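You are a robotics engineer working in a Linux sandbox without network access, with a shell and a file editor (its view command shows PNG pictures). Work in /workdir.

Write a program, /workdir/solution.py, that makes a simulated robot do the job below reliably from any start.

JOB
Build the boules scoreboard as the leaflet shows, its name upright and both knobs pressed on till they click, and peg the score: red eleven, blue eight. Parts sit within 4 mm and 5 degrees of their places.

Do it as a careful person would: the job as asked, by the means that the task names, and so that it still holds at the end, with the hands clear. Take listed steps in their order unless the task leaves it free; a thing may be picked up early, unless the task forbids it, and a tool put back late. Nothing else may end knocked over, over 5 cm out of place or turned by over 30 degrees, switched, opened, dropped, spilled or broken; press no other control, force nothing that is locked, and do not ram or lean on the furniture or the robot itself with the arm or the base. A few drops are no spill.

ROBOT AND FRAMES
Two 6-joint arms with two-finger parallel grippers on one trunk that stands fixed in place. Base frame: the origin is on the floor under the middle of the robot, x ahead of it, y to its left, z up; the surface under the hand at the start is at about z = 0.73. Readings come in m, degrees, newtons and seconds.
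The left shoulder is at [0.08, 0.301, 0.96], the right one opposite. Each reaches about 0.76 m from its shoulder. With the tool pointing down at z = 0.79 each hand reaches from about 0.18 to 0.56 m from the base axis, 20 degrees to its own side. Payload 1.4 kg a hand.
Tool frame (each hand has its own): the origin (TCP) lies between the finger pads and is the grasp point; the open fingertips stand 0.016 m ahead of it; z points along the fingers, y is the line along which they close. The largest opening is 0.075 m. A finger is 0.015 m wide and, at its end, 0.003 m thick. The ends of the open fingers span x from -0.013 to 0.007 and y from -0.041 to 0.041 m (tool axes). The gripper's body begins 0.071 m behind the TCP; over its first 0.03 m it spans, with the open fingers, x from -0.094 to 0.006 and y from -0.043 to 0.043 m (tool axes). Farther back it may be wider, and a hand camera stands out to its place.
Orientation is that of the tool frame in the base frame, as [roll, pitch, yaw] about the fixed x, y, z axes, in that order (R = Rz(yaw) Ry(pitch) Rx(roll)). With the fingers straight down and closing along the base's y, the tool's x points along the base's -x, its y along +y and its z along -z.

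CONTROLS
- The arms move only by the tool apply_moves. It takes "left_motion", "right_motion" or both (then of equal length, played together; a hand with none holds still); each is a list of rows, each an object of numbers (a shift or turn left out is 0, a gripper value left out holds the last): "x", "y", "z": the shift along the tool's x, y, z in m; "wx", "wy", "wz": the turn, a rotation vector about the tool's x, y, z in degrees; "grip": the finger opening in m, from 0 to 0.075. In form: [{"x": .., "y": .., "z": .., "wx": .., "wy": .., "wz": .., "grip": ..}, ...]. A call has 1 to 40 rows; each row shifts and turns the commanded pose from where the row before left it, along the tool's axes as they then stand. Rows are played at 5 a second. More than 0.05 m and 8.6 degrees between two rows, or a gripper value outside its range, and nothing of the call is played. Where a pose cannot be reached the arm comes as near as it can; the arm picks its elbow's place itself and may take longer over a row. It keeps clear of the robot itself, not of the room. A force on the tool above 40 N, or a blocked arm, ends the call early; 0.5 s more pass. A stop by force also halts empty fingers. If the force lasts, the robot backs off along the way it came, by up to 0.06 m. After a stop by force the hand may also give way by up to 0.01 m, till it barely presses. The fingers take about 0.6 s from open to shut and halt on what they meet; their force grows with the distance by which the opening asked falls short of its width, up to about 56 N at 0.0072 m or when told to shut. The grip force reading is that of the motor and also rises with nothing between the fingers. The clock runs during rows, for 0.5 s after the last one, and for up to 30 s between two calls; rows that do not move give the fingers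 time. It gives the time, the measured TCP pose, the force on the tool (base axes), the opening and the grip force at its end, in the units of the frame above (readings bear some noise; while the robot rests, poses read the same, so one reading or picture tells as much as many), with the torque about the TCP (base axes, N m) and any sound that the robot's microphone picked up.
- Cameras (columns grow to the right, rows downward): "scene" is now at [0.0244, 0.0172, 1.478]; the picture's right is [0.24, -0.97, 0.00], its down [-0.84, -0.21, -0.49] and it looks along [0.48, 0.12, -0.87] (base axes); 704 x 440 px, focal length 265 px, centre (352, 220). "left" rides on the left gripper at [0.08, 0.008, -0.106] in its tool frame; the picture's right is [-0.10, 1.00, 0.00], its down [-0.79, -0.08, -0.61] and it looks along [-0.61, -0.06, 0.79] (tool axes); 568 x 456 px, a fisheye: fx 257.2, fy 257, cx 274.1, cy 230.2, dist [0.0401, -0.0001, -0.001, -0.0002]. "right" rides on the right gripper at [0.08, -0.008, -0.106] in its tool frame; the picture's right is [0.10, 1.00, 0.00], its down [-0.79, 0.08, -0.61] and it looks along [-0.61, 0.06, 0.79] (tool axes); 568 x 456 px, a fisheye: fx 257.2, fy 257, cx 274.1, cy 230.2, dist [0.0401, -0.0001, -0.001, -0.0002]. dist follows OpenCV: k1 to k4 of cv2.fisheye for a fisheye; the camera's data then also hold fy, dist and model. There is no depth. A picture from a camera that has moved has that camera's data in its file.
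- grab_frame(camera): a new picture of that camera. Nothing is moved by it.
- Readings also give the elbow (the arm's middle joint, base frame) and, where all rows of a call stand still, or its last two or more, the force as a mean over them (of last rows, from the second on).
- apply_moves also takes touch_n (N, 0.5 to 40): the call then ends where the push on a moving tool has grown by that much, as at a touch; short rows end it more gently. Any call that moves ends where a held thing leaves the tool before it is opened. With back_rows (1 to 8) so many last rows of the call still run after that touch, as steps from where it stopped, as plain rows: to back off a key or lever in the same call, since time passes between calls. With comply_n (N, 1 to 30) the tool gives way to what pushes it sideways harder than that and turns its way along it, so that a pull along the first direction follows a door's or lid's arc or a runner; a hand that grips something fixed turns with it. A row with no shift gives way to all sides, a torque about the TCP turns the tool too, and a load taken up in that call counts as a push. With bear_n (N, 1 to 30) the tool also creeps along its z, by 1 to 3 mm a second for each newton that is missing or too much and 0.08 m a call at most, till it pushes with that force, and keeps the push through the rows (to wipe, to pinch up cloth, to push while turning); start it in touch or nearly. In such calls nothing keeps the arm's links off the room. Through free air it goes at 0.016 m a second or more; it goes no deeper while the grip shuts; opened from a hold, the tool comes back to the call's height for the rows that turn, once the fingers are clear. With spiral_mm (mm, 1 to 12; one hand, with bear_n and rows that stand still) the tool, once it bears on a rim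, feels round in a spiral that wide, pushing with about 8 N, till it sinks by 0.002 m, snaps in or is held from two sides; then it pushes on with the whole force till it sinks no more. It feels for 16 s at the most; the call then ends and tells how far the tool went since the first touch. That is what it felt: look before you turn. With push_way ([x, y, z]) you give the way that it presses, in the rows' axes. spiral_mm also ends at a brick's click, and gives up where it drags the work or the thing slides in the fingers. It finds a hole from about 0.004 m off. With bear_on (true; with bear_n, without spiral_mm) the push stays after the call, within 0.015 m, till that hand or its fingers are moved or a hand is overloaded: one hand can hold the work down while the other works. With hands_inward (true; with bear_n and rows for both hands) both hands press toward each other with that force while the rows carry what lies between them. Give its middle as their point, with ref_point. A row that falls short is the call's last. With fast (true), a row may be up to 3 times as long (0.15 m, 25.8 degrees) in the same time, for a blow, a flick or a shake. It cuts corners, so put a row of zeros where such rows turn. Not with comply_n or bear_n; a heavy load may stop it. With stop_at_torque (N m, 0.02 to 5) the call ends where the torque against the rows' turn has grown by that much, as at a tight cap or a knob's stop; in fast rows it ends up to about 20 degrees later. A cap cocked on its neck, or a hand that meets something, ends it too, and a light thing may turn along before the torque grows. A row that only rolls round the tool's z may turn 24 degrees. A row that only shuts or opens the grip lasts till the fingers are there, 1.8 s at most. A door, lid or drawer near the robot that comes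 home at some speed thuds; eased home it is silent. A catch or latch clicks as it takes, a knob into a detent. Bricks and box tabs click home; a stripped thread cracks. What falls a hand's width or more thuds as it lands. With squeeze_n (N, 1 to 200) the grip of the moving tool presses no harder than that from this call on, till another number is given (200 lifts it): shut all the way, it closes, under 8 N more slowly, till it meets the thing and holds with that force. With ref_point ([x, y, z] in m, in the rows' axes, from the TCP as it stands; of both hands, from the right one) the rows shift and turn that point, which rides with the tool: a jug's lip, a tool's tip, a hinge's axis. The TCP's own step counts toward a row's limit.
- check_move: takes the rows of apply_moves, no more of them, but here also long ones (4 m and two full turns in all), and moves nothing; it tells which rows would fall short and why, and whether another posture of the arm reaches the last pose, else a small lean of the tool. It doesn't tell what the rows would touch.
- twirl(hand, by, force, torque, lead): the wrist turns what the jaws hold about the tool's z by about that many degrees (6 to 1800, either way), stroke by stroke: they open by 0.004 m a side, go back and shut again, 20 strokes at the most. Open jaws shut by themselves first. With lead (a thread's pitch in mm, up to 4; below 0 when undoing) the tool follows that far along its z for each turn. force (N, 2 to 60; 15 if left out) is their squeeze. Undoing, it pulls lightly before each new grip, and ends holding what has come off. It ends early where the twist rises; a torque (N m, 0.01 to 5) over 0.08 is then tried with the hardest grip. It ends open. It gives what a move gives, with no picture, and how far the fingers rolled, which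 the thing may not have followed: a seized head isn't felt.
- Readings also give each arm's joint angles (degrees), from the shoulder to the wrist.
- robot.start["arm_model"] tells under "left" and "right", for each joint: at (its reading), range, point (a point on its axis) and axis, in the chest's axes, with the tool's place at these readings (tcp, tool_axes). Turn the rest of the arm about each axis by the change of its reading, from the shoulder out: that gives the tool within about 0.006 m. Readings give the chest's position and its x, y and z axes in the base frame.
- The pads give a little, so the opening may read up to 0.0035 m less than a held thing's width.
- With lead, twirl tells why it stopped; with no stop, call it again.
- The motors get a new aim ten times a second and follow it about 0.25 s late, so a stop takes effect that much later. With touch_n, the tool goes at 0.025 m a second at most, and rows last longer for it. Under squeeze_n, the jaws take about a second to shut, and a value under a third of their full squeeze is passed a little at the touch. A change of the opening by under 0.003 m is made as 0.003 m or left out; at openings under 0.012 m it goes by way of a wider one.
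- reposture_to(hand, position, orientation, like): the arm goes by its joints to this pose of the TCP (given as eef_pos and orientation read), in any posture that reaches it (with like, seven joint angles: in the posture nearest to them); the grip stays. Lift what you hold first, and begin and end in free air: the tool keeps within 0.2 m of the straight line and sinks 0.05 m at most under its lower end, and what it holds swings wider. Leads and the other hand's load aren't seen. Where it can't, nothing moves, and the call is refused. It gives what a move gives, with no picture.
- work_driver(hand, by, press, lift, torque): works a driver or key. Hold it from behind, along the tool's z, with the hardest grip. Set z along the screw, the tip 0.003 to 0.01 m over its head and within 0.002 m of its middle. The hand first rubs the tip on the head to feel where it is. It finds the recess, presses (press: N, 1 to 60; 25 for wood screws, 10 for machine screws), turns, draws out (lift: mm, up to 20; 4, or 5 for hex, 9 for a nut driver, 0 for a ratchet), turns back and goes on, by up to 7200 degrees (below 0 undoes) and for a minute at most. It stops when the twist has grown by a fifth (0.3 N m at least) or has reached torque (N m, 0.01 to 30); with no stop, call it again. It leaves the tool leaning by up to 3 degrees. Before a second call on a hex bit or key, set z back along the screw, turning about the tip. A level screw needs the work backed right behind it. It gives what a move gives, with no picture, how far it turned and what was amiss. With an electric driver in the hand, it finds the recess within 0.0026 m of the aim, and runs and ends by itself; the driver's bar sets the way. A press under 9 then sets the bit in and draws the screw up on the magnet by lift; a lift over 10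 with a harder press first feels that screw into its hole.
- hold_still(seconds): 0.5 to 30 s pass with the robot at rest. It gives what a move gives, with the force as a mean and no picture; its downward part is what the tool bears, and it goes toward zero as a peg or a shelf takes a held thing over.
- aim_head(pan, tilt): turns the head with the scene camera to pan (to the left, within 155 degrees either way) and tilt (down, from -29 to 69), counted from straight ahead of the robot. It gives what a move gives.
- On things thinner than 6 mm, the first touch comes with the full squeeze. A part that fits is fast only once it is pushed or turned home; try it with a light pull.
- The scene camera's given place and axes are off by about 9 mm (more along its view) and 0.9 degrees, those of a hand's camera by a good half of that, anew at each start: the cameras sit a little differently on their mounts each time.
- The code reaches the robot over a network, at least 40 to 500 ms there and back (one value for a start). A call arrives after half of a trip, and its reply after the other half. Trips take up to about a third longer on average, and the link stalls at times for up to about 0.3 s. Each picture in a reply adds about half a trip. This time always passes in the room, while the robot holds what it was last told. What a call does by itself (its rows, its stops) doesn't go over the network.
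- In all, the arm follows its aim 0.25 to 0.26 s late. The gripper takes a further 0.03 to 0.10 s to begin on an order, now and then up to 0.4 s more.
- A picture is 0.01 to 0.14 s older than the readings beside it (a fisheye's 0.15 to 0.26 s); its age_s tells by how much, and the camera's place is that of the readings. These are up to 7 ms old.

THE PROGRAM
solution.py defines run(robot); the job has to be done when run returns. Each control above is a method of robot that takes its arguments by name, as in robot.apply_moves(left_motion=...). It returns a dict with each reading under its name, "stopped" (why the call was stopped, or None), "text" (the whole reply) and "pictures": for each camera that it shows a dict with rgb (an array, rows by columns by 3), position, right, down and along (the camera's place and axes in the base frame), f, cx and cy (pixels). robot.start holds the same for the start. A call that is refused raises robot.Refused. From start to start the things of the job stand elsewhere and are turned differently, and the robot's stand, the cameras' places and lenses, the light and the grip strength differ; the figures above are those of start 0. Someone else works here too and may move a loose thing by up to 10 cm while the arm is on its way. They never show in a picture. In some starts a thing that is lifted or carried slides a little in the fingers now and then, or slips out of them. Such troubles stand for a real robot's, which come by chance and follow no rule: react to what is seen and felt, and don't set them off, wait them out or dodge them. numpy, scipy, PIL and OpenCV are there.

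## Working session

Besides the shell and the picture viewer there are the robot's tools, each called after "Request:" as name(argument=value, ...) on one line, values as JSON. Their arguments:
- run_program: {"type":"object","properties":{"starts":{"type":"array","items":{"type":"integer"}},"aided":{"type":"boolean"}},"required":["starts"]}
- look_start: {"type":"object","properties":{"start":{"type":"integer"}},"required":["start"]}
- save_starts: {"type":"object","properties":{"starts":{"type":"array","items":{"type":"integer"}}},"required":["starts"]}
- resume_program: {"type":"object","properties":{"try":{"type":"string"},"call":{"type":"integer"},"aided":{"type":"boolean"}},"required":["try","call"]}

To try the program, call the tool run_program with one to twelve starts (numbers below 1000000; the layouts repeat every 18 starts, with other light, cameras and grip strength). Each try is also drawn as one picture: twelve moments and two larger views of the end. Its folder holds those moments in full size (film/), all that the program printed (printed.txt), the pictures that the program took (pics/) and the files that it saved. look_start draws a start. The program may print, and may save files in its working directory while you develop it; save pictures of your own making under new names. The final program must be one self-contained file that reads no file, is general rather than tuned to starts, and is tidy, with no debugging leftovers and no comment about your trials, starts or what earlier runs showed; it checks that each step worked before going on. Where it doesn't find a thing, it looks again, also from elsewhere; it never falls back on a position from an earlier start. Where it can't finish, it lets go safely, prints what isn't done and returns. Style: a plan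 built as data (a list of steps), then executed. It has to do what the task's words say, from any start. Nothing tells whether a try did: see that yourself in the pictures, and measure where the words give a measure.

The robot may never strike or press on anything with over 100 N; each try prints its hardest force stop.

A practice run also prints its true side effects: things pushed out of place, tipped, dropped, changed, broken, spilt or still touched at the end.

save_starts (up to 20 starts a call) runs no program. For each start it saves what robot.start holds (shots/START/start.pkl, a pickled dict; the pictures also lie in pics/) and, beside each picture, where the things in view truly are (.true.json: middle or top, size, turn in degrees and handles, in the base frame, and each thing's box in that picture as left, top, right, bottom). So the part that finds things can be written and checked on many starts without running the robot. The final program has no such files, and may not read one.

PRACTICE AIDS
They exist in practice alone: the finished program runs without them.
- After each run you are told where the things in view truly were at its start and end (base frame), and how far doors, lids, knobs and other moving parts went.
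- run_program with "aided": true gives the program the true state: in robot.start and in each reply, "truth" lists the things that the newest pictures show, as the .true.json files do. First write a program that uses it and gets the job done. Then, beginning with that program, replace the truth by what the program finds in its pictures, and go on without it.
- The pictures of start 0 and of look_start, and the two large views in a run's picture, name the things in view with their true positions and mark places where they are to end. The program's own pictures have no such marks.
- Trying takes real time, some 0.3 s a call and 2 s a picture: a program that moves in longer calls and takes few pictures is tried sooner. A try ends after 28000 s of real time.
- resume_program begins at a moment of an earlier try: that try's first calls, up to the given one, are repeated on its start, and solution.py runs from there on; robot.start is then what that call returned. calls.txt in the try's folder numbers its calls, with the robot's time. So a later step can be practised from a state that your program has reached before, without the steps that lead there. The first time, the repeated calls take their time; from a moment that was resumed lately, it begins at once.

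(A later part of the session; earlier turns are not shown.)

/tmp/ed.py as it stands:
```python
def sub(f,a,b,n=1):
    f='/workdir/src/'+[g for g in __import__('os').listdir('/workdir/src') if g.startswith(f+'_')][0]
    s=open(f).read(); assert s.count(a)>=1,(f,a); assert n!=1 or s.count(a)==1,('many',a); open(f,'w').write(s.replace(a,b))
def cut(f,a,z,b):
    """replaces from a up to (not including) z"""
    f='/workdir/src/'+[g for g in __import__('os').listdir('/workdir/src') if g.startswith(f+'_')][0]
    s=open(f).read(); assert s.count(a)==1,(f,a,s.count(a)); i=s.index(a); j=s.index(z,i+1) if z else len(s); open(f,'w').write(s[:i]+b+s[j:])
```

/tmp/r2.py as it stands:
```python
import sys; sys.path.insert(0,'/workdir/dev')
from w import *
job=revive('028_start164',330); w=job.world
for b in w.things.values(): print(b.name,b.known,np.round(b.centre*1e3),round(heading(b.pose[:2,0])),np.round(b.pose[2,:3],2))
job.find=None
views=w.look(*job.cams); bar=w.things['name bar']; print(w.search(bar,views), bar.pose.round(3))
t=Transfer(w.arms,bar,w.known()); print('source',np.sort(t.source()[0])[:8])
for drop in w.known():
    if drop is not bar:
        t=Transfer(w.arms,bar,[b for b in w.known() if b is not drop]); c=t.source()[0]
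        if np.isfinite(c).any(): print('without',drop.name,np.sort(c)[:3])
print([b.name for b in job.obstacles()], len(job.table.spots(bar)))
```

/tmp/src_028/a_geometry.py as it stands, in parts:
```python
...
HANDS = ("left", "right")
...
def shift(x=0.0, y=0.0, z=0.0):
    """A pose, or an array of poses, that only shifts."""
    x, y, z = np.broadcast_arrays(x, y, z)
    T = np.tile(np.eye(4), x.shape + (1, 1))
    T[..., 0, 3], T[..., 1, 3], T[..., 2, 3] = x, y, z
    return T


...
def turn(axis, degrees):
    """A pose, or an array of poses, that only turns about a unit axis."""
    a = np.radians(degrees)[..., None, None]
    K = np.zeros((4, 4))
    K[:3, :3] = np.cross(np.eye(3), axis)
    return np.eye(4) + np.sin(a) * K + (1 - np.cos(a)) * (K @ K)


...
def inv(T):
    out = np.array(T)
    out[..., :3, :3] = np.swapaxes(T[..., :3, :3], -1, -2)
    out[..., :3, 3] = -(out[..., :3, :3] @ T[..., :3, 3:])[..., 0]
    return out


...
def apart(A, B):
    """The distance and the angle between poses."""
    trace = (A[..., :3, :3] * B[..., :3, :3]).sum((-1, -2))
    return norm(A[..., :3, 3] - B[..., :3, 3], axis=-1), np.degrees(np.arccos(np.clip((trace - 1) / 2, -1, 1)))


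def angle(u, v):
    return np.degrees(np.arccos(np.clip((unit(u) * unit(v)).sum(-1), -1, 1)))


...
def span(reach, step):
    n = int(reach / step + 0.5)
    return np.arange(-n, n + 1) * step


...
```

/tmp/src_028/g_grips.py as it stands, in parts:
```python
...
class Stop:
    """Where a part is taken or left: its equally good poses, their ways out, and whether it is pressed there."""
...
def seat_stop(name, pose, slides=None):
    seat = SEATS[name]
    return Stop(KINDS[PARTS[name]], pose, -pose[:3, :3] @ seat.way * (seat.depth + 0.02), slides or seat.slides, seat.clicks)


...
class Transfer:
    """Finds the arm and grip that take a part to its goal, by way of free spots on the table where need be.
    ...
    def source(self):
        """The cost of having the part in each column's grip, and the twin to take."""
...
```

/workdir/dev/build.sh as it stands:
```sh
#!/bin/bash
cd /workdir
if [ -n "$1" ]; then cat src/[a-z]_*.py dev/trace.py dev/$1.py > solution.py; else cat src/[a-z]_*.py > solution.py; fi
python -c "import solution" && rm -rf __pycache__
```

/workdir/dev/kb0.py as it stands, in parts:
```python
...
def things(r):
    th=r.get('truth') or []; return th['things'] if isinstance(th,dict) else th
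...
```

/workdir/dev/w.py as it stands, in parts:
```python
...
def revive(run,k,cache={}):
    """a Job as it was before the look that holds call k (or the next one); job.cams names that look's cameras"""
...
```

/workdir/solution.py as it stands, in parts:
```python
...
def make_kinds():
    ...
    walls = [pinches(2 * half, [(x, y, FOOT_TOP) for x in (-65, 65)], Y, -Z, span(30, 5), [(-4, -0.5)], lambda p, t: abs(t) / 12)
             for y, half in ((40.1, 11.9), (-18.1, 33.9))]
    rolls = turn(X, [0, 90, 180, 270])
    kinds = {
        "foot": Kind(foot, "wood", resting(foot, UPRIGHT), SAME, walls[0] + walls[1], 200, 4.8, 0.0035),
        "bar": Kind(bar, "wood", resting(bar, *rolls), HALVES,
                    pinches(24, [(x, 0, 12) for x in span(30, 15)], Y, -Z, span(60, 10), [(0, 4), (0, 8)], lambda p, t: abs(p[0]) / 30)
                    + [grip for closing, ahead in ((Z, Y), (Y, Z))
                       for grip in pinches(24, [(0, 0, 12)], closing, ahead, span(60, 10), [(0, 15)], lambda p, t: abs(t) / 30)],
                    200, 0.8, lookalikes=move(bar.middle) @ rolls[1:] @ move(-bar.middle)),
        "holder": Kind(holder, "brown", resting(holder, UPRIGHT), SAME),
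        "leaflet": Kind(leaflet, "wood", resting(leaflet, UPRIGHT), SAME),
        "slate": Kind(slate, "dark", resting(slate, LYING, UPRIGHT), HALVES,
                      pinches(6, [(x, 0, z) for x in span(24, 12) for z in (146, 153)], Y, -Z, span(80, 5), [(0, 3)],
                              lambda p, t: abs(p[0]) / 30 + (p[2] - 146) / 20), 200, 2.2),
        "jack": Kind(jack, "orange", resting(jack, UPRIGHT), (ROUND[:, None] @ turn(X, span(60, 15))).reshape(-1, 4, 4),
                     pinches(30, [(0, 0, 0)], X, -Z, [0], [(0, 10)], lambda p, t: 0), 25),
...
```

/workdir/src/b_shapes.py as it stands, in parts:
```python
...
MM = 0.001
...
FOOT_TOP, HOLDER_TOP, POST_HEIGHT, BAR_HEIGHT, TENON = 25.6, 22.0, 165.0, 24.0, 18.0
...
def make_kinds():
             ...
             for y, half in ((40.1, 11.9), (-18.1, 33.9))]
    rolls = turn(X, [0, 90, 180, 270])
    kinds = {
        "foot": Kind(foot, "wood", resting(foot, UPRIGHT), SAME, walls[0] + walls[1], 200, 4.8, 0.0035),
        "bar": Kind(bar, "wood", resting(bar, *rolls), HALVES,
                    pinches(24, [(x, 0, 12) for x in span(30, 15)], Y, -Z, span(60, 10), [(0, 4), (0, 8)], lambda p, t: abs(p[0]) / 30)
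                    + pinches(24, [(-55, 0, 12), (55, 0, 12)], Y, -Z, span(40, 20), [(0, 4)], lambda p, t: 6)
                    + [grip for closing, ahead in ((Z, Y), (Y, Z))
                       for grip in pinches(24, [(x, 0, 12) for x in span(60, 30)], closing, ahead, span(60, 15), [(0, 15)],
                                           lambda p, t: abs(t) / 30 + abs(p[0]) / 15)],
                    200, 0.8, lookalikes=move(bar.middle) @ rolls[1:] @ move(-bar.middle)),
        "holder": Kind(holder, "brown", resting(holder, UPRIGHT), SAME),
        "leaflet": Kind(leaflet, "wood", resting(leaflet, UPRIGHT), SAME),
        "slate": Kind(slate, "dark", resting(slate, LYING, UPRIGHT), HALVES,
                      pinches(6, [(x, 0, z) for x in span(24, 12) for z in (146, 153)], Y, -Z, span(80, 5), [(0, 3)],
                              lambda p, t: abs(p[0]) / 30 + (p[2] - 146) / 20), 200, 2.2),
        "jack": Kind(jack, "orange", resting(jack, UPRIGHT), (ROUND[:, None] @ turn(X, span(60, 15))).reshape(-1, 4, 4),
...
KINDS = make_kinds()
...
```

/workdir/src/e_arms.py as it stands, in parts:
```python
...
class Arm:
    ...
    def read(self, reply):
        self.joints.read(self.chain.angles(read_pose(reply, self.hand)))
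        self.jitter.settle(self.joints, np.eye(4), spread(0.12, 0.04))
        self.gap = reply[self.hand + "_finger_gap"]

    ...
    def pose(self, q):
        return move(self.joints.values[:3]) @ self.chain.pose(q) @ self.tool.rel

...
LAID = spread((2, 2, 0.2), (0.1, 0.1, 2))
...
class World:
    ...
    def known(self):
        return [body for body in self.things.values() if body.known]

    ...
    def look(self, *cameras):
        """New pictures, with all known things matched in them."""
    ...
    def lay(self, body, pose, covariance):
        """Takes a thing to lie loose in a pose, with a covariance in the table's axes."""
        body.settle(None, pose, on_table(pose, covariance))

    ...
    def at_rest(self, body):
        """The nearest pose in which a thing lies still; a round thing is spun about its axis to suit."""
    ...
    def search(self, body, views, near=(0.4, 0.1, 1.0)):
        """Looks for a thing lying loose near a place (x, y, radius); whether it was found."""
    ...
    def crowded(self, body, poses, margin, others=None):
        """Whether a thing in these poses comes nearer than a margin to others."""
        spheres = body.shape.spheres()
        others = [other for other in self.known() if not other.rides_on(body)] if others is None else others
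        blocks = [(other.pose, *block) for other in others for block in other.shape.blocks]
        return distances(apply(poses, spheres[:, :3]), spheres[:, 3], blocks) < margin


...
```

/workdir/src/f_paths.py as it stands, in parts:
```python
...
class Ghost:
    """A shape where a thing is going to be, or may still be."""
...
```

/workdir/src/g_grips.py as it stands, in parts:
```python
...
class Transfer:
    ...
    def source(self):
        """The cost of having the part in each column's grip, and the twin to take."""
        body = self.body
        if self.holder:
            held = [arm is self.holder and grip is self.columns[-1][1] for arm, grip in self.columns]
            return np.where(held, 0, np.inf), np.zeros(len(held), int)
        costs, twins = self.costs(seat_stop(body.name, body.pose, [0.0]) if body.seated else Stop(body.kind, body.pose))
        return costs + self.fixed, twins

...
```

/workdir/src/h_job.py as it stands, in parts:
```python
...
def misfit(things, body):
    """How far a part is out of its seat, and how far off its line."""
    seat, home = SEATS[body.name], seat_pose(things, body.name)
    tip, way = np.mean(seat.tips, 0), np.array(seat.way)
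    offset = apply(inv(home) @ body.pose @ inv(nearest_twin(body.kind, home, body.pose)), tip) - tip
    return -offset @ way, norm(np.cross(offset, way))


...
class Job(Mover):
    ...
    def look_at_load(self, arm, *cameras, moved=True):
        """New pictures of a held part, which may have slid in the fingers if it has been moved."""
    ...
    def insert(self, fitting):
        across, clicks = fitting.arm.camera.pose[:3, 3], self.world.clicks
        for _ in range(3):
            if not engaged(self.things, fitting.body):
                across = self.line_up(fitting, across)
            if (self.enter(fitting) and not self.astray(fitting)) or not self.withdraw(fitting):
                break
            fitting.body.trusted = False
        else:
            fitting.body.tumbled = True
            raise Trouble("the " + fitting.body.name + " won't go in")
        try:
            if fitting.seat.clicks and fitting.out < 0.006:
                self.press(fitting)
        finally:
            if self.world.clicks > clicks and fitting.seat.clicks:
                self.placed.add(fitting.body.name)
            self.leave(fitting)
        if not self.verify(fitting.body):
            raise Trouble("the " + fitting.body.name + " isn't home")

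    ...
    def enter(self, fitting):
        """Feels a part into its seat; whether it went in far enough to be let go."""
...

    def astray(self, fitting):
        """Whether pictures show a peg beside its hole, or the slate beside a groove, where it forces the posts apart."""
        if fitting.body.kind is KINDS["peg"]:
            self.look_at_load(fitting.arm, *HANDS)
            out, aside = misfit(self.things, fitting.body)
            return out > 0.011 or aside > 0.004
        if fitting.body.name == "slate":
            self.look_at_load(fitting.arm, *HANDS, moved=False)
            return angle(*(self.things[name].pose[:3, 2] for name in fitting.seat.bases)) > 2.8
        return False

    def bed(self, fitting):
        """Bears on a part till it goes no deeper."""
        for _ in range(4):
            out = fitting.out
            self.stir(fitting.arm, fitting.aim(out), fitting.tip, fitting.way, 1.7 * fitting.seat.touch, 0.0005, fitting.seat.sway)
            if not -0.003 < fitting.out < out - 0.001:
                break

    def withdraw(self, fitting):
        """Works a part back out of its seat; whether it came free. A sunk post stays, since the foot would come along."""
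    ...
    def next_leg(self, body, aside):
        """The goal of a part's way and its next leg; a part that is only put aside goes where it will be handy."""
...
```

```bash
cd /workdir && python - <<'E'
exec(open('/tmp/ed.py').read())
sub('b','closing, ahead, span(60, 15), [(0, 15)],','closing, ahead, span(60, 10), [(0, 15)],')
sub('h','''            if (self.enter(fitting) and not self.astray(fitting)) or not self.withdraw(fitting):''','''            if (self.enter(fitting) and self.looks_in(fitting)) or not self.withdraw(fitting):''')
cut('h','''    def astray(self, fitting):''','''    def bed(''','''    def looks_in(self, fitting):
        """Whether pictures bear out what was felt; a peg that they show to be short of home is pushed on."""
        if fitting.body.kind is KINDS["peg"]:
            self.look_at_load(fitting.arm, *HANDS)
            out, aside = misfit(self.things, fitting.body)
            return out < 0.011 and aside < 0.005 and (out < 0.002 or self.enter(fitting))
        if fitting.body.name == "slate":
            # A slate that runs beside a groove forces the posts apart.
            self.look_at_load(fitting.arm, *HANDS, moved=False)
            return angle(*(self.things[name].pose[:3, 2] for name in fitting.seat.bases)) < 2.8
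        return True

''')
E
cd dev; cat >> /tmp/r2.py <<'E'
import time; t=time.time()
goal,leg=job.next_leg(bar,True); print(leg.arm.hand,leg.grip.pose.round(3),leg.stop.poses[leg.choice].round(3),time.time()-t, len(bar.kind.grips))
E
python /tmp/r2.py | tail -9; for f in ../runs/02[78]*/trace.txt; do awk '/enter .* peg/{p=1} p&&/relax tip/{print; p=0}' $f; done | sed 's/.*relax tip//' | tr '\n' ' ' | fold -w 220
```

```text
without second peg [3.3763 3.4286 3.6648]
['name bar'] 126
left [[-0.985  0.    -0.174  0.063]
 [-0.174  0.     0.985 -0.015]
 [ 0.     1.     0.     0.012]
 [ 0.     0.     0.     1.   ]] [[-0.932  0.304  0.197  0.518]
 [-0.362 -0.782 -0.508 -0.272]
 [ 0.    -0.545  0.839  0.74 ]
 [ 0.     0.     0.     1.   ]] 0.705707311630249 540
 [-1.3 -0.   4.3] rot [ 0.1 -0.2 -0.2]  [0.3 0.4 3.1] rot [0.1 0.1 0.2]  [-0.6 -1.7  8.8] rot [ 0.1 -0.5 -0.5]  [-0.1 -1.1  3.8] rot [-0.6 -0.2  0. ]  [ 0.8 -0.3  0.1] rot [-0.3  0.2 -0.1]  [0.  0.3 1.9] rot [-0.1  0.1  
0.2]  [-2.3  4.2 -2.6] rot [-0.9 -0.3  0.1]  [ 0.2 -0.3  4. ] rot [ 0.2  0.1 -0. ]  [0.4 0.1 3.7] rot [-0.5 -0.2  0.1]  [ 1.3 -0.   4.8] rot [-0.4  0.1  0. ]  [ 0.8 -0.1  3.8] rot [-0.1  0.1  0.1]  [ 1.3 -1.3  5.4] rot [
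 0.3  0.3 -0.2]  [-0.5  0.5  4.1] rot [ 0.  -0.5  0.2]  [ 1.2 -0.1  1. ] rot [-0.1  0.3  0. ]  [-1.1 -0.1  4.1] rot [-0.1  0.2 -0.1]  [ 0.2 -0.   2.9] rot [-0.3  0.   0.3]  [-1.9 -0.3  1.7] rot [-0.  -0.4 -0.5]  [-0.2 -0
.5  2.1] rot [ 0.2 -0.1 -0.1]  [-0.   0.3  2.8] rot [0.3 0.  0.2]  [1.8 0.6 1. ] rot [-0.1  0.2  0.1]  [0.9 0.7 5.4] rot [-0.1 -0.1  0.2]  [0.5 0.2 3.7] rot [ 0.1  0.1 -0.1]  [ 0.4 -0.   3.6] rot [0.3 0.2 0.1]  [ 0.9 -0.
2  4. ] rot [-0.1  0.3  0.1]  [ 0.3 -0.4  8. ] rot [ 0.5  0.8 -0. ]  [-4.   3.  -3.9] rot [-0.4 -1.1  0. ]  [-0.2 -0.1  4.6] rot [-0.   0.  -0.2]  [0.6 0.4 3.2] rot [0.  0.  0.2]  [-1.8 -0.1  3.6] rot [-0.1 -0.3 -0.1]  [
 1.  -0.3  3. ] rot [-0.4  0.1  0.3]  [-0.6  1.7  1.5] rot [-0.5 -0.   0.5]  [-0.   1.9  3.3] rot [-0.5  0.4  0.2]  [ 1.1 -0.4  4.9] rot [0.4 0.2 0.4]  [0.4 0.2 0.3] rot [-0.2  0.  -0.2]  [0.5 0.1 5.7] rot [-0.2 -0.2  0.
1]  [1.2 0.6 3.1] rot [-0.3  0.1 -0.2]  [0.2 1.  2. ] rot [-0.3  0.2 -0.2]  [-0.3  1.   3.5] rot [-0.1 -0.2  0.1]  [ 0.9 -0.7  4.6] rot [-0.3  0.   0.1]  [ 0.2  0.3 -1.4] rot [-0.4 -0.2  0.3]  [0.9 0.2 1.2] rot [-0.1  0.
3 -0.3]  [-0.4  0.1  4.4] rot [-0.1  0.1 -0.2]  [-0.8 -0.1  2.9] rot [ 0.2 -0.   0. ]  [ 0.1  0.6 -1.4] rot [-0.3  0.2 -0. ]  [ 0.7 -0.3  4.2] rot [-0.3  0.  -0.2]  [-1.   0.2  2.7] rot [-0.1 -0.8  0.3]  [0.  0.1 3.4] ro
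t [ 0.1 -0.1  0. ]  [-0.8 -0.1  3.6] rot [-0.9 -0.2  0. ] 
```

```bash
cd /workdir && python - <<'E'
exec(open('/tmp/ed.py').read())
sub('h','if not -0.003 < fitting.out < out - 0.001:','if not -0.007 < fitting.out < out - 0.001:')
E
cd dev; cat > /tmp/r4.py <<'E'
import sys; sys.path.insert(0,'/workdir/dev')
from w import *
job=revive('028_start163',1068); w=job.world
views=w.look(*job.cams); b=w.things['first peg']; b.tumbled=True; print(w.search(b,views)); w.lay(b,w.at_rest(b),LAID); print((inv(w.things['foot'].pose)@b.pose).round(3))
t=Transfer(w.arms,b,w.known()); print('source',np.sort(t.source()[0])[:8])
for drop in w.known():
    if drop is not b:
        t=Transfer(w.arms,b,[x for x in w.known() if x is not drop]); c=t.source()[0]
        if np.isfinite(c).any(): print('without',drop.name,np.sort(c)[:3])
t=Transfer(w.arms,b,[]); t.things=[w.things['leaflet']]; c=t.source()[0]; print(np.isfinite(c).sum(), len(c))
E
python /tmp/r4.py
```

```text
True
[[-0.387 -0.003 -0.922 -0.092]
 [ 0.922 -0.001 -0.387 -0.023]
 [ 0.001 -1.     0.003  0.033]
 [ 0.     0.     0.     1.   ]]
source [inf inf inf inf inf inf inf inf]
without foot [1.7349 1.7517 1.779 ]
without name bar [4.0557    inf    inf]
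218 532
```

```bash
cd /workdir/dev; cat >> /tmp/r4.py <<'E'
foot=w.things['foot']
for dz in (0.0005,0.0015,0.0025,0.004):
    t=Transfer(w.arms,b,[Ghost(x.shape,shift(z=-dz)@x.pose) if x is foot else x for x in w.known()]); c=t.source()[0]; print(dz,np.sort(c)[:4])
# how often is there a grip for a small thing lying on the foot or beside the finished board?
rng=np.random.default_rng(0)
for name in ('first peg','first knob','chalk','jack'):
  b=w.things[name]; b.tumbled=True; keep=b.parent,b.rel; others=[x for x in w.known() if x is not b and (name=='first peg' or x.name not in('jack','chalk'))]
  for where in ('on','beside'):
    res=[]
    while len(res)<40:
        p=rng.uniform((-.15,-.09),(.15,.09)); on=abs(p[0])<.105 and abs(p[1])<.047; out=abs(p[0])>.11 or abs(p[1])>.052
        if not (on if where=='on' else out): continue
        pose=foot.pose@shift(*p,FOOT_TOP*MM*on+0.0002)@turn(Z,rng.uniform(0,360))@b.kind.rests[-1 if name=='first knob' else 0]
        if w.crowded(b,pose,-0.0003,others): continue
        b.parent=None; b.rel=pose
        res.append([np.isfinite(Transfer(w.arms,b,[Ghost(x.shape,shift(z=-dz)@x.pose) if x is foot else x for x in others]).source()[0]).any() for dz in (0,0.0015)]+[p[1]>0.02])
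    res=np.array(res); print(name,where,'front',res[res[:,2]==0,:2].mean(0).round(2),'back',res[res[:,2]==1,:2].mean(0).round(2))
  b.parent,b.rel=keep
E
python /tmp/r4.py | tail -12
```

```text
0.0005 [4.1955 4.1977    inf    inf]
0.0015 [4.0288 4.0311 4.076  4.0782]
0.0025 [3.8622 3.9093 3.9912 3.9985]
0.004 [3.7669 3.797  3.8042 3.8391]
first peg on front [0.33 0.44] back [0.25 0.25]
first peg beside front [0.83 0.83] back [0.5 0.5]
first knob on front [0.91 0.91] back [0.2 0.2]
first knob beside front [0.85 0.85] back [0.3 0.3]
chalk on front [0.31 0.51] back [1. 1.]
chalk beside front [0.79 0.79] back [0.12 0.12]
jack on front [0.97 1.  ] back [0.25 0.25]
jack beside front [0.91 0.91] back [0.12 0.12]
```

```bash
cd /workdir && python - <<'E'
exec(open('/tmp/ed.py').read())
sub('g','''        costs, twins = self.costs(seat_stop(body.name, body.pose, [0.0]) if body.seated else Stop(body.kind, body.pose))
''','''        stop = seat_stop(body.name, body.pose, [0.0]) if body.seated else Stop(body.kind, body.pose)
        if body.tumbled and not body.seated:
            # It may lie on another thing, which the fingertips may then brush as they do the table.
            stop.things = [Ghost(thing.shape, shift(z=-0.0015) @ thing.pose) for thing in self.things]
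        costs, twins = self.costs(stop)
''')
E
cd dev; python /tmp/r4.py | sed -n 6,6p; cd ..; dev/build.sh x1 && rm -rf /tmp/src_030 && cp -r src /tmp/src_030 && cd dev && (timeout 500 env SITE=1 python -u fake.py 2 | tail -5)
```

```text
source [4.0288 4.0311 4.076  4.0782 4.2558 4.2583 4.4763 4.4791]
2: (0.44 0.20) -60 59s  n=17 bpo:l fkn:l ffo:l rpo:l rpo:l bpo:l ssl:l nba:l fkn:l 35N skn:l 35N cch:r jja:r fpe:r fpe:r spe:r | robot 874s pics 124 cpu 94s
```

Request:
run_program(starts=[181,182,183,186,188,190,192,194,195,196,197,198], aided=true)

```text
start 181: the program ran to its end; ended at 1490 s after 870 calls; force stops 0; side effects: none; picture: runs/030_start181/film.png
truly, at the start (base frame, m): scoreboard foot middle [0.491, 0.198, 0.745], turned 176.0 degrees; red score post middle [0.492, 0.458, 0.739], turned -90.0 degrees; score peg middle [0.33, -0.094, 0.737], turned -55.0 degrees; blue score post middle [0.426, 0.358, 0.739], turned -97.0 degrees; score peg middle [0.403, -0.03, 0.737], turned -103.0 degrees; slate middle [0.489, 0.002, 0.816], turned -71.0 degrees; chalk stick middle [0.517, -0.08, 0.766], turned -71.0 degrees; jack ball middle [0.534, -0.131, 0.767], turned -71.0 degrees; name bar middle [0.316, 0.121, 0.742], turned 101.0 degrees; ball knob middle [0.446, 0.099, 0.747], turned 117.0 degrees; ball knob middle [0.463, -0.2, 0.747], turned 147.0 degrees; slate holder middle [0.506, -0.05, 0.743], turned -71.0 degrees; scoreboard leaflet middle [0.741, 0.152, 0.863], turned -94.0 degrees
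truly, at the end (base frame, m): scoreboard foot middle [0.49, 0.206, 0.745], turned 177.0 degrees; red score post middle [0.55, 0.18, 0.846], turned 177.0 degrees; score peg middle [0.434, 0.197, 0.855], turned 179.0 degrees; blue score post middle [0.426, 0.187, 0.846], turned 177.0 degrees; score peg middle [0.544, 0.191, 0.876], turned 179.0 degrees; slate middle [0.49, 0.184, 0.836], turned -3.0 degrees; chalk stick middle [0.466, 0.233, 0.767], turned -63.0 degrees; jack ball middle [0.516, 0.23, 0.771], turned -3.0 degrees; name bar middle [0.488, 0.183, 0.933], turned 177.0 degrees; ball knob middle [0.423, 0.187, 0.962], turned 71.0 degrees; ball knob middle [0.553, 0.18, 0.962], turned 164.0 degrees
The board is built and the score is pegged.

start 182: the program ran to its end; ended at 1920 s after 1031 calls; force stops 0; side effects: none; picture: runs/030_start182/film.png
truly, at the start (base frame, m): scoreboard foot middle [0.412, 0.149, 0.745], turned -94.0 degrees; red score post middle [0.504, 0.474, 0.739], turned -101.0 degrees; score peg middle [0.328, -0.08, 0.737], turned -84.0 degrees; blue score post middle [0.36, 0.351, 0.739], turned -110.0 degrees; score peg middle [0.393, -0.162, 0.737], turned -110.0 degrees; slate middle [0.489, -0.061, 0.816], turned -88.0 degrees; chalk stick middle [0.492, -0.148, 0.766], turned -88.0 degrees; jack ball middle [0.493, -0.202, 0.767], turned -88.0 degrees; name bar middle [0.282, 0.174, 0.742], turned 108.0 degrees; ball knob middle [0.532, 0.06, 0.747], turned -18.0 degrees; ball knob middle [0.421, -0.028, 0.747], turned -78.0 degrees; slate holder middle [0.491, -0.116, 0.743], turned -88.0 degrees; scoreboard leaflet middle [0.715, 0.088, 0.863], turned -94.0 degrees
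truly, at the end (base frame, m): scoreboard foot middle [0.468, 0.209, 0.745], turned -139.0 degrees; red score post middle [0.529, 0.234, 0.846], turned -139.0 degrees; score peg middle [0.434, 0.164, 0.856], turned -137.0 degrees; blue score post middle [0.436, 0.152, 0.846], turned -139.0 degrees; score peg middle [0.517, 0.237, 0.877], turned -139.0 degrees; slate middle [0.482, 0.192, 0.836], turned 41.0 degrees; chalk stick middle [0.432, 0.212, 0.767], turned -63.0 degrees; jack ball middle [0.47, 0.245, 0.771], turned -16.0 degrees; name bar middle [0.483, 0.192, 0.933], turned -139.0 degrees; ball knob middle [0.434, 0.15, 0.962], turned -23.0 degrees; ball knob middle [0.531, 0.235, 0.962], turned -37.0 degrees
peg red 11: the first peg isn't home
peg red 11: the first peg isn't home
peg blue 8: the second peg isn't where it was
The board is built and the score is pegged.

start 183: the program ran to its end; ended at 1622 s after 956 calls; force stops 0; side effects: none; picture: runs/030_start183/film.png
truly, at the start (base frame, m): scoreboard foot middle [0.574, 0.059, 0.745], turned 41.0 degrees; red score post middle [0.461, 0.385, 0.739], turned -86.0 degrees; score peg middle [0.516, -0.09, 0.737], turned -116.0 degrees; blue score post middle [0.523, 0.3, 0.739], turned -92.0 degrees; score peg middle [0.372, -0.087, 0.737], turned -54.0 degrees; slate middle [0.644, -0.141, 0.816], turned -60.0 degrees; chalk stick middle [0.687, -0.217, 0.766], turned -60.0 degrees; jack ball middle [0.713, -0.264, 0.767], turned -60.0 degrees; name bar middle [0.386, 0.153, 0.742], turned -113.0 degrees; ball knob middle [0.521, -0.309, 0.747], turned 171.0 degrees; ball knob middle [0.509, -0.202, 0.747], turned 39.0 degrees
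truly, at the end (base frame, m): scoreboard foot middle [0.479, -0.031, 0.745], turned -90.0 degrees; red score post middle [0.501, 0.03, 0.846], turned -90.0 degrees; score peg middle [0.491, -0.087, 0.856], turned -87.0 degrees; blue score post middle [0.501, -0.093, 0.846], turned -90.0 degrees; score peg middle [0.49, 0.023, 0.876], turned -87.0 degrees; slate middle [0.501, -0.033, 0.836], turned -90.0 degrees; chalk stick middle [0.453, -0.057, 0.767], turned -44.0 degrees; jack ball middle [0.453, -0.006, 0.771], turned 45.0 degrees; name bar middle [0.502, -0.032, 0.933], turned -90.0 degrees; ball knob middle [0.501, 0.033, 0.962], turned -123.0 degrees; ball knob middle [0.501, -0.096, 0.962], turned 63.0 degrees
The board is built and the score is pegged.

start 186: the program ran to its end; ended at 1821 s after 1105 calls; force stops 0; side effects: none; picture: runs/030_start186/film.png
truly, at the start (base frame, m): scoreboard foot middle [0.419, 0.119, 0.745], turned 139.0 degrees; red score post middle [0.336, 0.374, 0.739], turned -98.0 degrees; score peg middle [0.25, -0.105, 0.737], turned -76.0 degrees; blue score post middle [0.379, 0.285, 0.739], turned -90.0 degrees; score peg middle [0.211, -0.156, 0.737], turned -127.0 degrees; slate middle [0.516, -0.145, 0.816], turned -107.0 degrees; chalk stick middle [0.49, -0.228, 0.766], turned -107.0 degrees; jack ball middle [0.474, -0.279, 0.767], turned -107.0 degrees; name bar middle [0.347, -0.158, 0.742], turned -65.0 degrees; ball knob middle [0.509, -0.352, 0.747], turned -132.0 degrees; ball knob middle [0.198, 0.162, 0.747], turned 0.0 degrees; scoreboard leaflet middle [0.672, 0.183, 0.863], turned -91.0 degrees; slate holder middle [0.5, -0.197, 0.743], turned -107.0 degrees
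truly, at the end (base frame, m): scoreboard foot middle [0.379, 0.006, 0.745], turned -141.0 degrees; red score post middle [0.441, 0.028, 0.846], turned -141.0 degrees; score peg middle [0.429, 0.032, 0.876], turned -140.0 degrees; blue score post middle [0.345, -0.051, 0.846], turned -141.0 degrees; score peg middle [0.343, -0.037, 0.855], turned -138.0 degrees; slate middle [0.392, -0.012, 0.836], turned -140.0 degrees; chalk stick middle [0.343, 0.011, 0.767], turned -156.0 degrees; jack ball middle [0.382, 0.042, 0.771], turned 44.0 degrees; name bar middle [0.393, -0.011, 0.933], turned -140.0 degrees; ball knob middle [0.443, 0.03, 0.962], turned -59.0 degrees; ball knob middle [0.343, -0.053, 0.962], turned 131.0 degrees
press the right knob on till it clicks: stopped in row 6 (left hand): the held thing left the tool; the commanded pose is now the measured one
press the right knob on till it clicks: the second knob slipped out
peg blue 8: the second peg isn't home
The board is built and the score is pegged.

start 188: the program ran to its end; ended at 1652 s after 970 calls; force stops 0; side effects: none; picture: runs/030_start188/film.png
truly, at the start (base frame, m): scoreboard foot middle [0.442, 0.182, 0.745], turned 75.0 degrees; red score post middle [0.389, 0.49, 0.739], turned -85.0 degrees; score peg middle [0.333, 0.03, 0.737], turned -92.0 degrees; blue score post middle [0.402, 0.397, 0.739], turned -91.0 degrees; score peg middle [0.205, -0.065, 0.737], turned -58.0 degrees; slate middle [0.547, -0.043, 0.816], turned -116.0 degrees; chalk stick middle [0.509, -0.121, 0.766], turned -116.0 degrees; jack ball middle [0.485, -0.17, 0.767], turned -116.0 degrees; name bar middle [0.272, 0.131, 0.742], turned -90.0 degrees; ball knob middle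 [0.214, 0.191, 0.747], turned 154.0 degrees; ball knob middle [0.372, -0.199, 0.747], turned 115.0 degrees; scoreboard leaflet middle [0.645, 0.26, 0.863], turned -92.0 degrees; slate holder middle [0.523, -0.093, 0.743], turned -116.0 degrees
truly, at the end (base frame, m): scoreboard foot middle [0.414, 0.124, 0.745], turned -111.0 degrees; red score post middle [0.456, 0.174, 0.846], turned -111.0 degrees; score peg middle [0.444, 0.172, 0.876], turned -108.0 degrees; blue score post middle [0.413, 0.059, 0.846], turned -111.0 degrees; score peg middle [0.405, 0.07, 0.855], turned -104.0 degrees; slate middle [0.435, 0.117, 0.836], turned -111.0 degrees; chalk stick middle [0.38, 0.11, 0.767], turned -96.0 degrees; jack ball middle [0.398, 0.157, 0.771], turned -81.0 degrees; name bar middle [0.435, 0.116, 0.933], turned -111.0 degrees; ball knob middle [0.412, 0.056, 0.962], turned 163.0 degrees; ball knob middle [0.457, 0.177, 0.962], turned -177.0 degrees
The board is built and the score is pegged.

start 190: the program ran to its end; ended at 1800 s after 940 calls; force stops 0; side effects: none; picture: runs/030_start190/film.png
truly, at the start (base frame, m): scoreboard foot middle [0.481, 0.152, 0.745], turned 64.0 degrees; red score post middle [0.424, 0.455, 0.739], turned -61.0 degrees; score peg middle [0.3, -0.103, 0.737], turned -94.0 degrees; blue score post middle [0.434, 0.333, 0.739], turned -89.0 degrees; score peg middle [0.368, -0.106, 0.737], turned -98.0 degrees; slate middle [0.564, -0.1, 0.816], turned -74.0 degrees; chalk stick middle [0.588, -0.183, 0.766], turned -74.0 degrees; jack ball middle [0.603, -0.235, 0.767], turned -74.0 degrees; name bar middle [0.317, 0.185, 0.742], turned -93.0 degrees; ball knob middle [0.436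, -0.157, 0.747], turned 161.0 degrees; ball knob middle [0.376, -0.273, 0.747], turned -60.0 degrees; scoreboard leaflet middle [0.711, 0.217, 0.863], turned -86.0 degrees
truly, at the end (base frame, m): scoreboard foot middle [0.42, 0.076, 0.745], turned -89.0 degrees; red score post middle [0.441, 0.139, 0.846], turned -89.0 degrees; score peg middle [0.432, 0.021, 0.856], turned -86.0 degrees; blue score post middle [0.443, 0.014, 0.846], turned -89.0 degrees; score peg middle [0.43, 0.132, 0.876], turned -93.0 degrees; slate middle [0.442, 0.078, 0.836], turned -89.0 degrees; chalk stick middle [0.394, 0.051, 0.767], turned -44.0 degrees; jack ball middle [0.393, 0.101, 0.771], turned -60.0 degrees; name bar middle [0.442, 0.077, 0.933], turned -89.0 degrees; ball knob middle [0.443, 0.011, 0.962], turned 171.0 degrees; ball knob middle [0.441, 0.142, 0.962], turned 0.0 degrees
The board is built and the score is pegged.

start 192: the program ran to its end; ended at 1569 s after 934 calls; force stops 0; side effects: none; picture: runs/030_start192/film.png
truly, at the start (base frame, m): scoreboard foot middle [0.426, 0.209, 0.745], turned -70.0 degrees; red score post middle [0.367, 0.489, 0.739], turned -79.0 degrees; score peg middle [0.268, 0.044, 0.737], turned -104.0 degrees; blue score post middle [0.4, 0.384, 0.739], turned -91.0 degrees; score peg middle [0.336, -0.093, 0.737], turned -64.0 degrees; slate middle [0.52, -0.077, 0.816], turned -83.0 degrees; chalk stick middle [0.53, -0.163, 0.766], turned -83.0 degrees; jack ball middle [0.537, -0.217, 0.767], turned -83.0 degrees; name bar middle [0.264, 0.173, 0.742], turned 89.0 degrees; ball knob middle [0.393, -0.029, 0.747], turned 151.0 degrees; ball knob middle [0.399, -0.126, 0.747], turned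 101.0 degrees; slate holder middle [0.526, -0.131, 0.743], turned -83.0 degrees; scoreboard leaflet middle [0.685, 0.287, 0.863], turned -78.0 degrees
truly, at the end (base frame, m): scoreboard foot middle [0.424, 0.21, 0.745], turned -68.0 degrees; red score post middle [0.422, 0.276, 0.846], turned -68.0 degrees; score peg middle [0.415, 0.265, 0.877], turned -72.0 degrees; blue score post middle [0.468, 0.161, 0.846], turned -68.0 degrees; score peg middle [0.455, 0.163, 0.855], turned -65.0 degrees; slate middle [0.445, 0.218, 0.836], turned -68.0 degrees; chalk stick middle [0.409, 0.177, 0.767], turned -52.0 degrees; jack ball middle [0.391, 0.224, 0.771], turned 0.0 degrees; name bar middle [0.446, 0.218, 0.933], turned 112.0 degrees; ball knob middle [0.469, 0.158, 0.962], turned 175.0 degrees; ball knob middle [0.421, 0.279, 0.962], turned 138.0 degrees
The board is built and the score is pegged.

start 194: the program ran to its end; ended at 1873 s after 1129 calls; force stops 0; side effects: none; picture: runs/030_start194/film.png
truly, at the start (base frame, m): scoreboard foot middle [0.609, 0.259, 0.745], turned -72.0 degrees; red score post middle [0.491, 0.568, 0.739], turned -74.0 degrees; score peg middle [0.405, 0.008, 0.737], turned -118.0 degrees; blue score post middle [0.481, 0.448, 0.739], turned -86.0 degrees; score peg middle [0.386, -0.075, 0.737], turned -70.0 degrees; slate middle [0.497, 0.005, 0.816], turned -87.0 degrees; chalk stick middle [0.501, -0.082, 0.766], turned -87.0 degrees; jack ball middle [0.504, -0.135, 0.767], turned -87.0 degrees; name bar middle [0.414, 0.167, 0.742], turned -94.0 degrees; ball knob middle [0.36, 0.22, 0.747], turned 156.0 degrees; ball knob middle [0.489, 0.261, 0.747], turned -169.0 degrees
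truly, at the end (base frame, m): scoreboard foot middle [0.495, 0.393, 0.745], turned -31.0 degrees; red score post middle [0.454, 0.444, 0.846], turned -31.0 degrees; score peg middle [0.548, 0.374, 0.856], turned -32.0 degrees; blue score post middle [0.56, 0.38, 0.846], turned -31.0 degrees; score peg middle [0.454, 0.431, 0.876], turned -35.0 degrees; slate middle [0.506, 0.412, 0.836], turned -31.0 degrees; chalk stick middle [0.503, 0.357, 0.767], turned -16.0 degrees; jack ball middle [0.461, 0.384, 0.771], turned -31.0 degrees; name bar middle [0.507, 0.412, 0.933], turned -31.0 degrees; ball knob middle [0.562, 0.378, 0.962], turned 173.0 degrees; ball knob middle [0.451, 0.446, 0.962], turned -152.0 degrees
stand the red post on the left: the red post isn't where it was
stand the blue post on the right: stopped in row 4 (left hand): the held thing left the tool; the commanded pose is now the measured one
stand the blue post on the right: the blue post slipped out
peg blue 8: the second peg isn't home
The board is built and the score is pegged.

start 195: the program ran to its end; ended at 1879 s after 1029 calls; force stops 0; side effects: none; picture: runs/030_start195/film.png
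truly, at the start (base frame, m): scoreboard foot middle [0.453, 0.135, 0.745], turned -95.0 degrees; red score post middle [0.439, 0.42, 0.739], turned -64.0 degrees; score peg middle [0.354, -0.128, 0.737], turned -80.0 degrees; blue score post middle [0.391, 0.292, 0.739], turned -90.0 degrees; score peg middle [0.255, -0.092, 0.737], turned -61.0 degrees; slate middle [0.493, -0.148, 0.816], turned -99.0 degrees; chalk stick middle [0.479, -0.234, 0.766], turned -99.0 degrees; jack ball middle [0.471, -0.287, 0.767], turned -99.0 degrees; name bar middle [0.29, 0.079, 0.742], turned 134.0 degrees; ball knob middle [0.474, -0.01, 0.747], turned 4.0 degrees; ball knob middle [0.405, -0.086, 0.747], turned 15.0 degrees; slate holder middle [0.485, -0.202, 0.743], turned -99.0 degrees; scoreboard leaflet middle [0.698, 0.25, 0.863], turned -79.0 degrees
truly, at the end (base frame, m): scoreboard foot middle [0.452, 0.145, 0.745], turned -139.0 degrees; red score post middle [0.513, 0.169, 0.846], turned -139.0 degrees; score peg middle [0.418, 0.1, 0.856], turned -135.0 degrees; blue score post middle [0.42, 0.088, 0.846], turned -139.0 degrees; score peg middle [0.501, 0.173, 0.876], turned -136.0 degrees; slate middle [0.467, 0.129, 0.836], turned -139.0 degrees; chalk stick middle [0.417, 0.148, 0.767], turned -65.0 degrees; jack ball middle [0.454, 0.181, 0.771], turned -80.0 degrees; name bar middle [0.467, 0.128, 0.933], turned -139.0 degrees; ball knob middle [0.515, 0.171, 0.962], turned 61.0 degrees; ball knob middle [0.418, 0.086, 0.962], turned 21.0 degrees
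The board is built and the score is pegged.

start 196: the program ran to its end; ended at 1550 s after 897 calls; force stops 0; side effects: none; picture: runs/030_start196/film.png
truly, at the start (base frame, m): scoreboard foot middle [0.469, 0.066, 0.745], turned 177.0 degrees; red score post middle [0.454, 0.468, 0.739], turned -120.0 degrees; score peg middle [0.351, -0.075, 0.737], turned -127.0 degrees; blue score post middle [0.503, 0.347, 0.739], turned -89.0 degrees; score peg middle [0.265, -0.093, 0.737], turned -103.0 degrees; slate middle [0.554, -0.122, 0.816], turned -104.0 degrees; chalk stick middle [0.532, -0.206, 0.766], turned -104.0 degrees; jack ball middle [0.518, -0.258, 0.767], turned -104.0 degrees; name bar middle [0.405, 0.222, 0.742], turned 41.0 degrees; ball knob middle [0.359, -0.224, 0.747], turned -80.0 degrees; ball knob middle [0.303, 0.114, 0.747], turned -97.0 degrees; slate holder middle [0.54, -0.175, 0.743], turned -104.0 degrees
truly, at the end (base frame, m): scoreboard foot middle [0.46, 0.053, 0.745], turned -140.0 degrees; red score post middle [0.522, 0.076, 0.846], turned -140.0 degrees; score peg middle [0.425, 0.009, 0.855], turned -138.0 degrees; blue score post middle [0.427, -0.003, 0.846], turned -140.0 degrees; score peg middle [0.51, 0.08, 0.876], turned -139.0 degrees; slate middle [0.475, 0.037, 0.836], turned -140.0 degrees; chalk stick middle [0.425, 0.057, 0.767], turned -110.0 degrees; jack ball middle [0.463, 0.089, 0.771], turned 56.0 degrees; name bar middle [0.474, 0.036, 0.933], turned 40.0 degrees; ball knob middle [0.524, 0.078, 0.962], turned -23.0 degrees; ball knob middle [0.424, -0.005, 0.962], turned -131.0 degrees
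The board is built and the score is pegged.

start 197: the program ran to its end; ended at 1827 s after 1027 calls; force stops 0; side effects: none; picture: runs/030_start197/film.png
truly, at the start (base frame, m): scoreboard foot middle [0.494, 0.115, 0.745], turned 101.0 degrees; red score post middle [0.402, 0.391, 0.739], turned -71.0 degrees; score peg middle [0.323, -0.134, 0.737], turned -117.0 degrees; blue score post middle [0.414, 0.286, 0.739], turned -94.0 degrees; score peg middle [0.251, -0.202, 0.737], turned -118.0 degrees; slate middle [0.482, -0.173, 0.816], turned -99.0 degrees; chalk stick middle [0.468, -0.259, 0.766], turned -99.0 degrees; jack ball middle [0.459, -0.313, 0.767], turned -99.0 degrees; name bar middle [0.376, 0.008, 0.742], turned -83.0 degrees; ball knob middle [0.581, -0.154, 0.747], turned -10.0 degrees; ball knob middle [0.253, -0.035, 0.747], turned -105.0 degrees; slate holder middle [0.473, -0.228, 0.743], turned -99.0 degrees
truly, at the end (base frame, m): scoreboard foot middle [0.435, 0.017, 0.745], turned -132.0 degrees; red score post middle [0.492, 0.049, 0.846], turned -132.0 degrees; score peg middle [0.406, -0.032, 0.855], turned -124.0 degrees; blue score post middle [0.41, -0.044, 0.846], turned -132.0 degrees; score peg middle [0.48, 0.051, 0.876], turned -129.0 degrees; slate middle [0.452, 0.003, 0.836], turned -132.0 degrees; chalk stick middle [0.399, 0.016, 0.767], turned -101.0 degrees; jack ball middle [0.432, 0.053, 0.771], turned 52.0 degrees; name bar middle [0.451, 0.002, 0.933], turned -131.0 degrees; ball knob middle [0.408, -0.046, 0.962], turned 11.0 degrees; ball knob middle [0.494, 0.051, 0.962], turned -131.0 degrees
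peg red 11: the first peg isn't home
peg red 11: the first peg isn't home
The board is built and the score is pegged.

start 198: the program ran to its end; ended at 1767 s after 999 calls; force stops 0; side effects: none; picture: runs/030_start198/film.png
truly, at the start (base frame, m): scoreboard foot middle [0.452, 0.267, 0.745], turned 91.0 degrees; red score post middle [0.372, 0.524, 0.739], turned -99.0 degrees; score peg middle [0.278, 0.112, 0.737], turned -126.0 degrees; blue score post middle [0.426, 0.436, 0.739], turned -96.0 degrees; score peg middle [0.31, -0.054, 0.737], turned -114.0 degrees; slate middle [0.571, 0.006, 0.816], turned -54.0 degrees; chalk stick middle [0.622, -0.064, 0.766], turned -54.0 degrees; jack ball middle [0.654, -0.108, 0.767], turned -54.0 degrees; name bar middle [0.305, 0.24, 0.742], turned -72.0 degrees; ball knob middle [0.431, 0.071, 0.747], turned 139.0 degrees; ball knob middle [0.357, 0.089, 0.747], turned 139.0 degrees; scoreboard leaflet middle [0.672, 0.378, 0.863], turned -86.0 degrees
truly, at the end (base frame, m): scoreboard foot middle [0.42, 0.261, 0.745], turned -51.0 degrees; red score post middle [0.399, 0.323, 0.846], turned -51.0 degrees; score peg middle [0.463, 0.225, 0.855], turned -48.0 degrees; blue score post middle [0.476, 0.227, 0.846], turned -51.0 degrees; score peg middle [0.394, 0.311, 0.876], turned -54.0 degrees; slate middle [0.438, 0.274, 0.836], turned -51.0 degrees; chalk stick middle [0.415, 0.224, 0.767], turned -21.0 degrees; jack ball middle [0.384, 0.264, 0.771], turned -21.0 degrees; name bar middle [0.437, 0.275, 0.933], turned -50.0 degrees; ball knob middle [0.397, 0.325, 0.962], turned 176.0 degrees; ball knob middle [0.478, 0.224, 0.962], turned 162.0 degrees
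slide the slate between the posts: stopped in row 6 (left hand): the held thing left the tool; the commanded pose is now the measured one
slide the slate between the posts: the slate slipped out
The board is built and the score is pegged.
```

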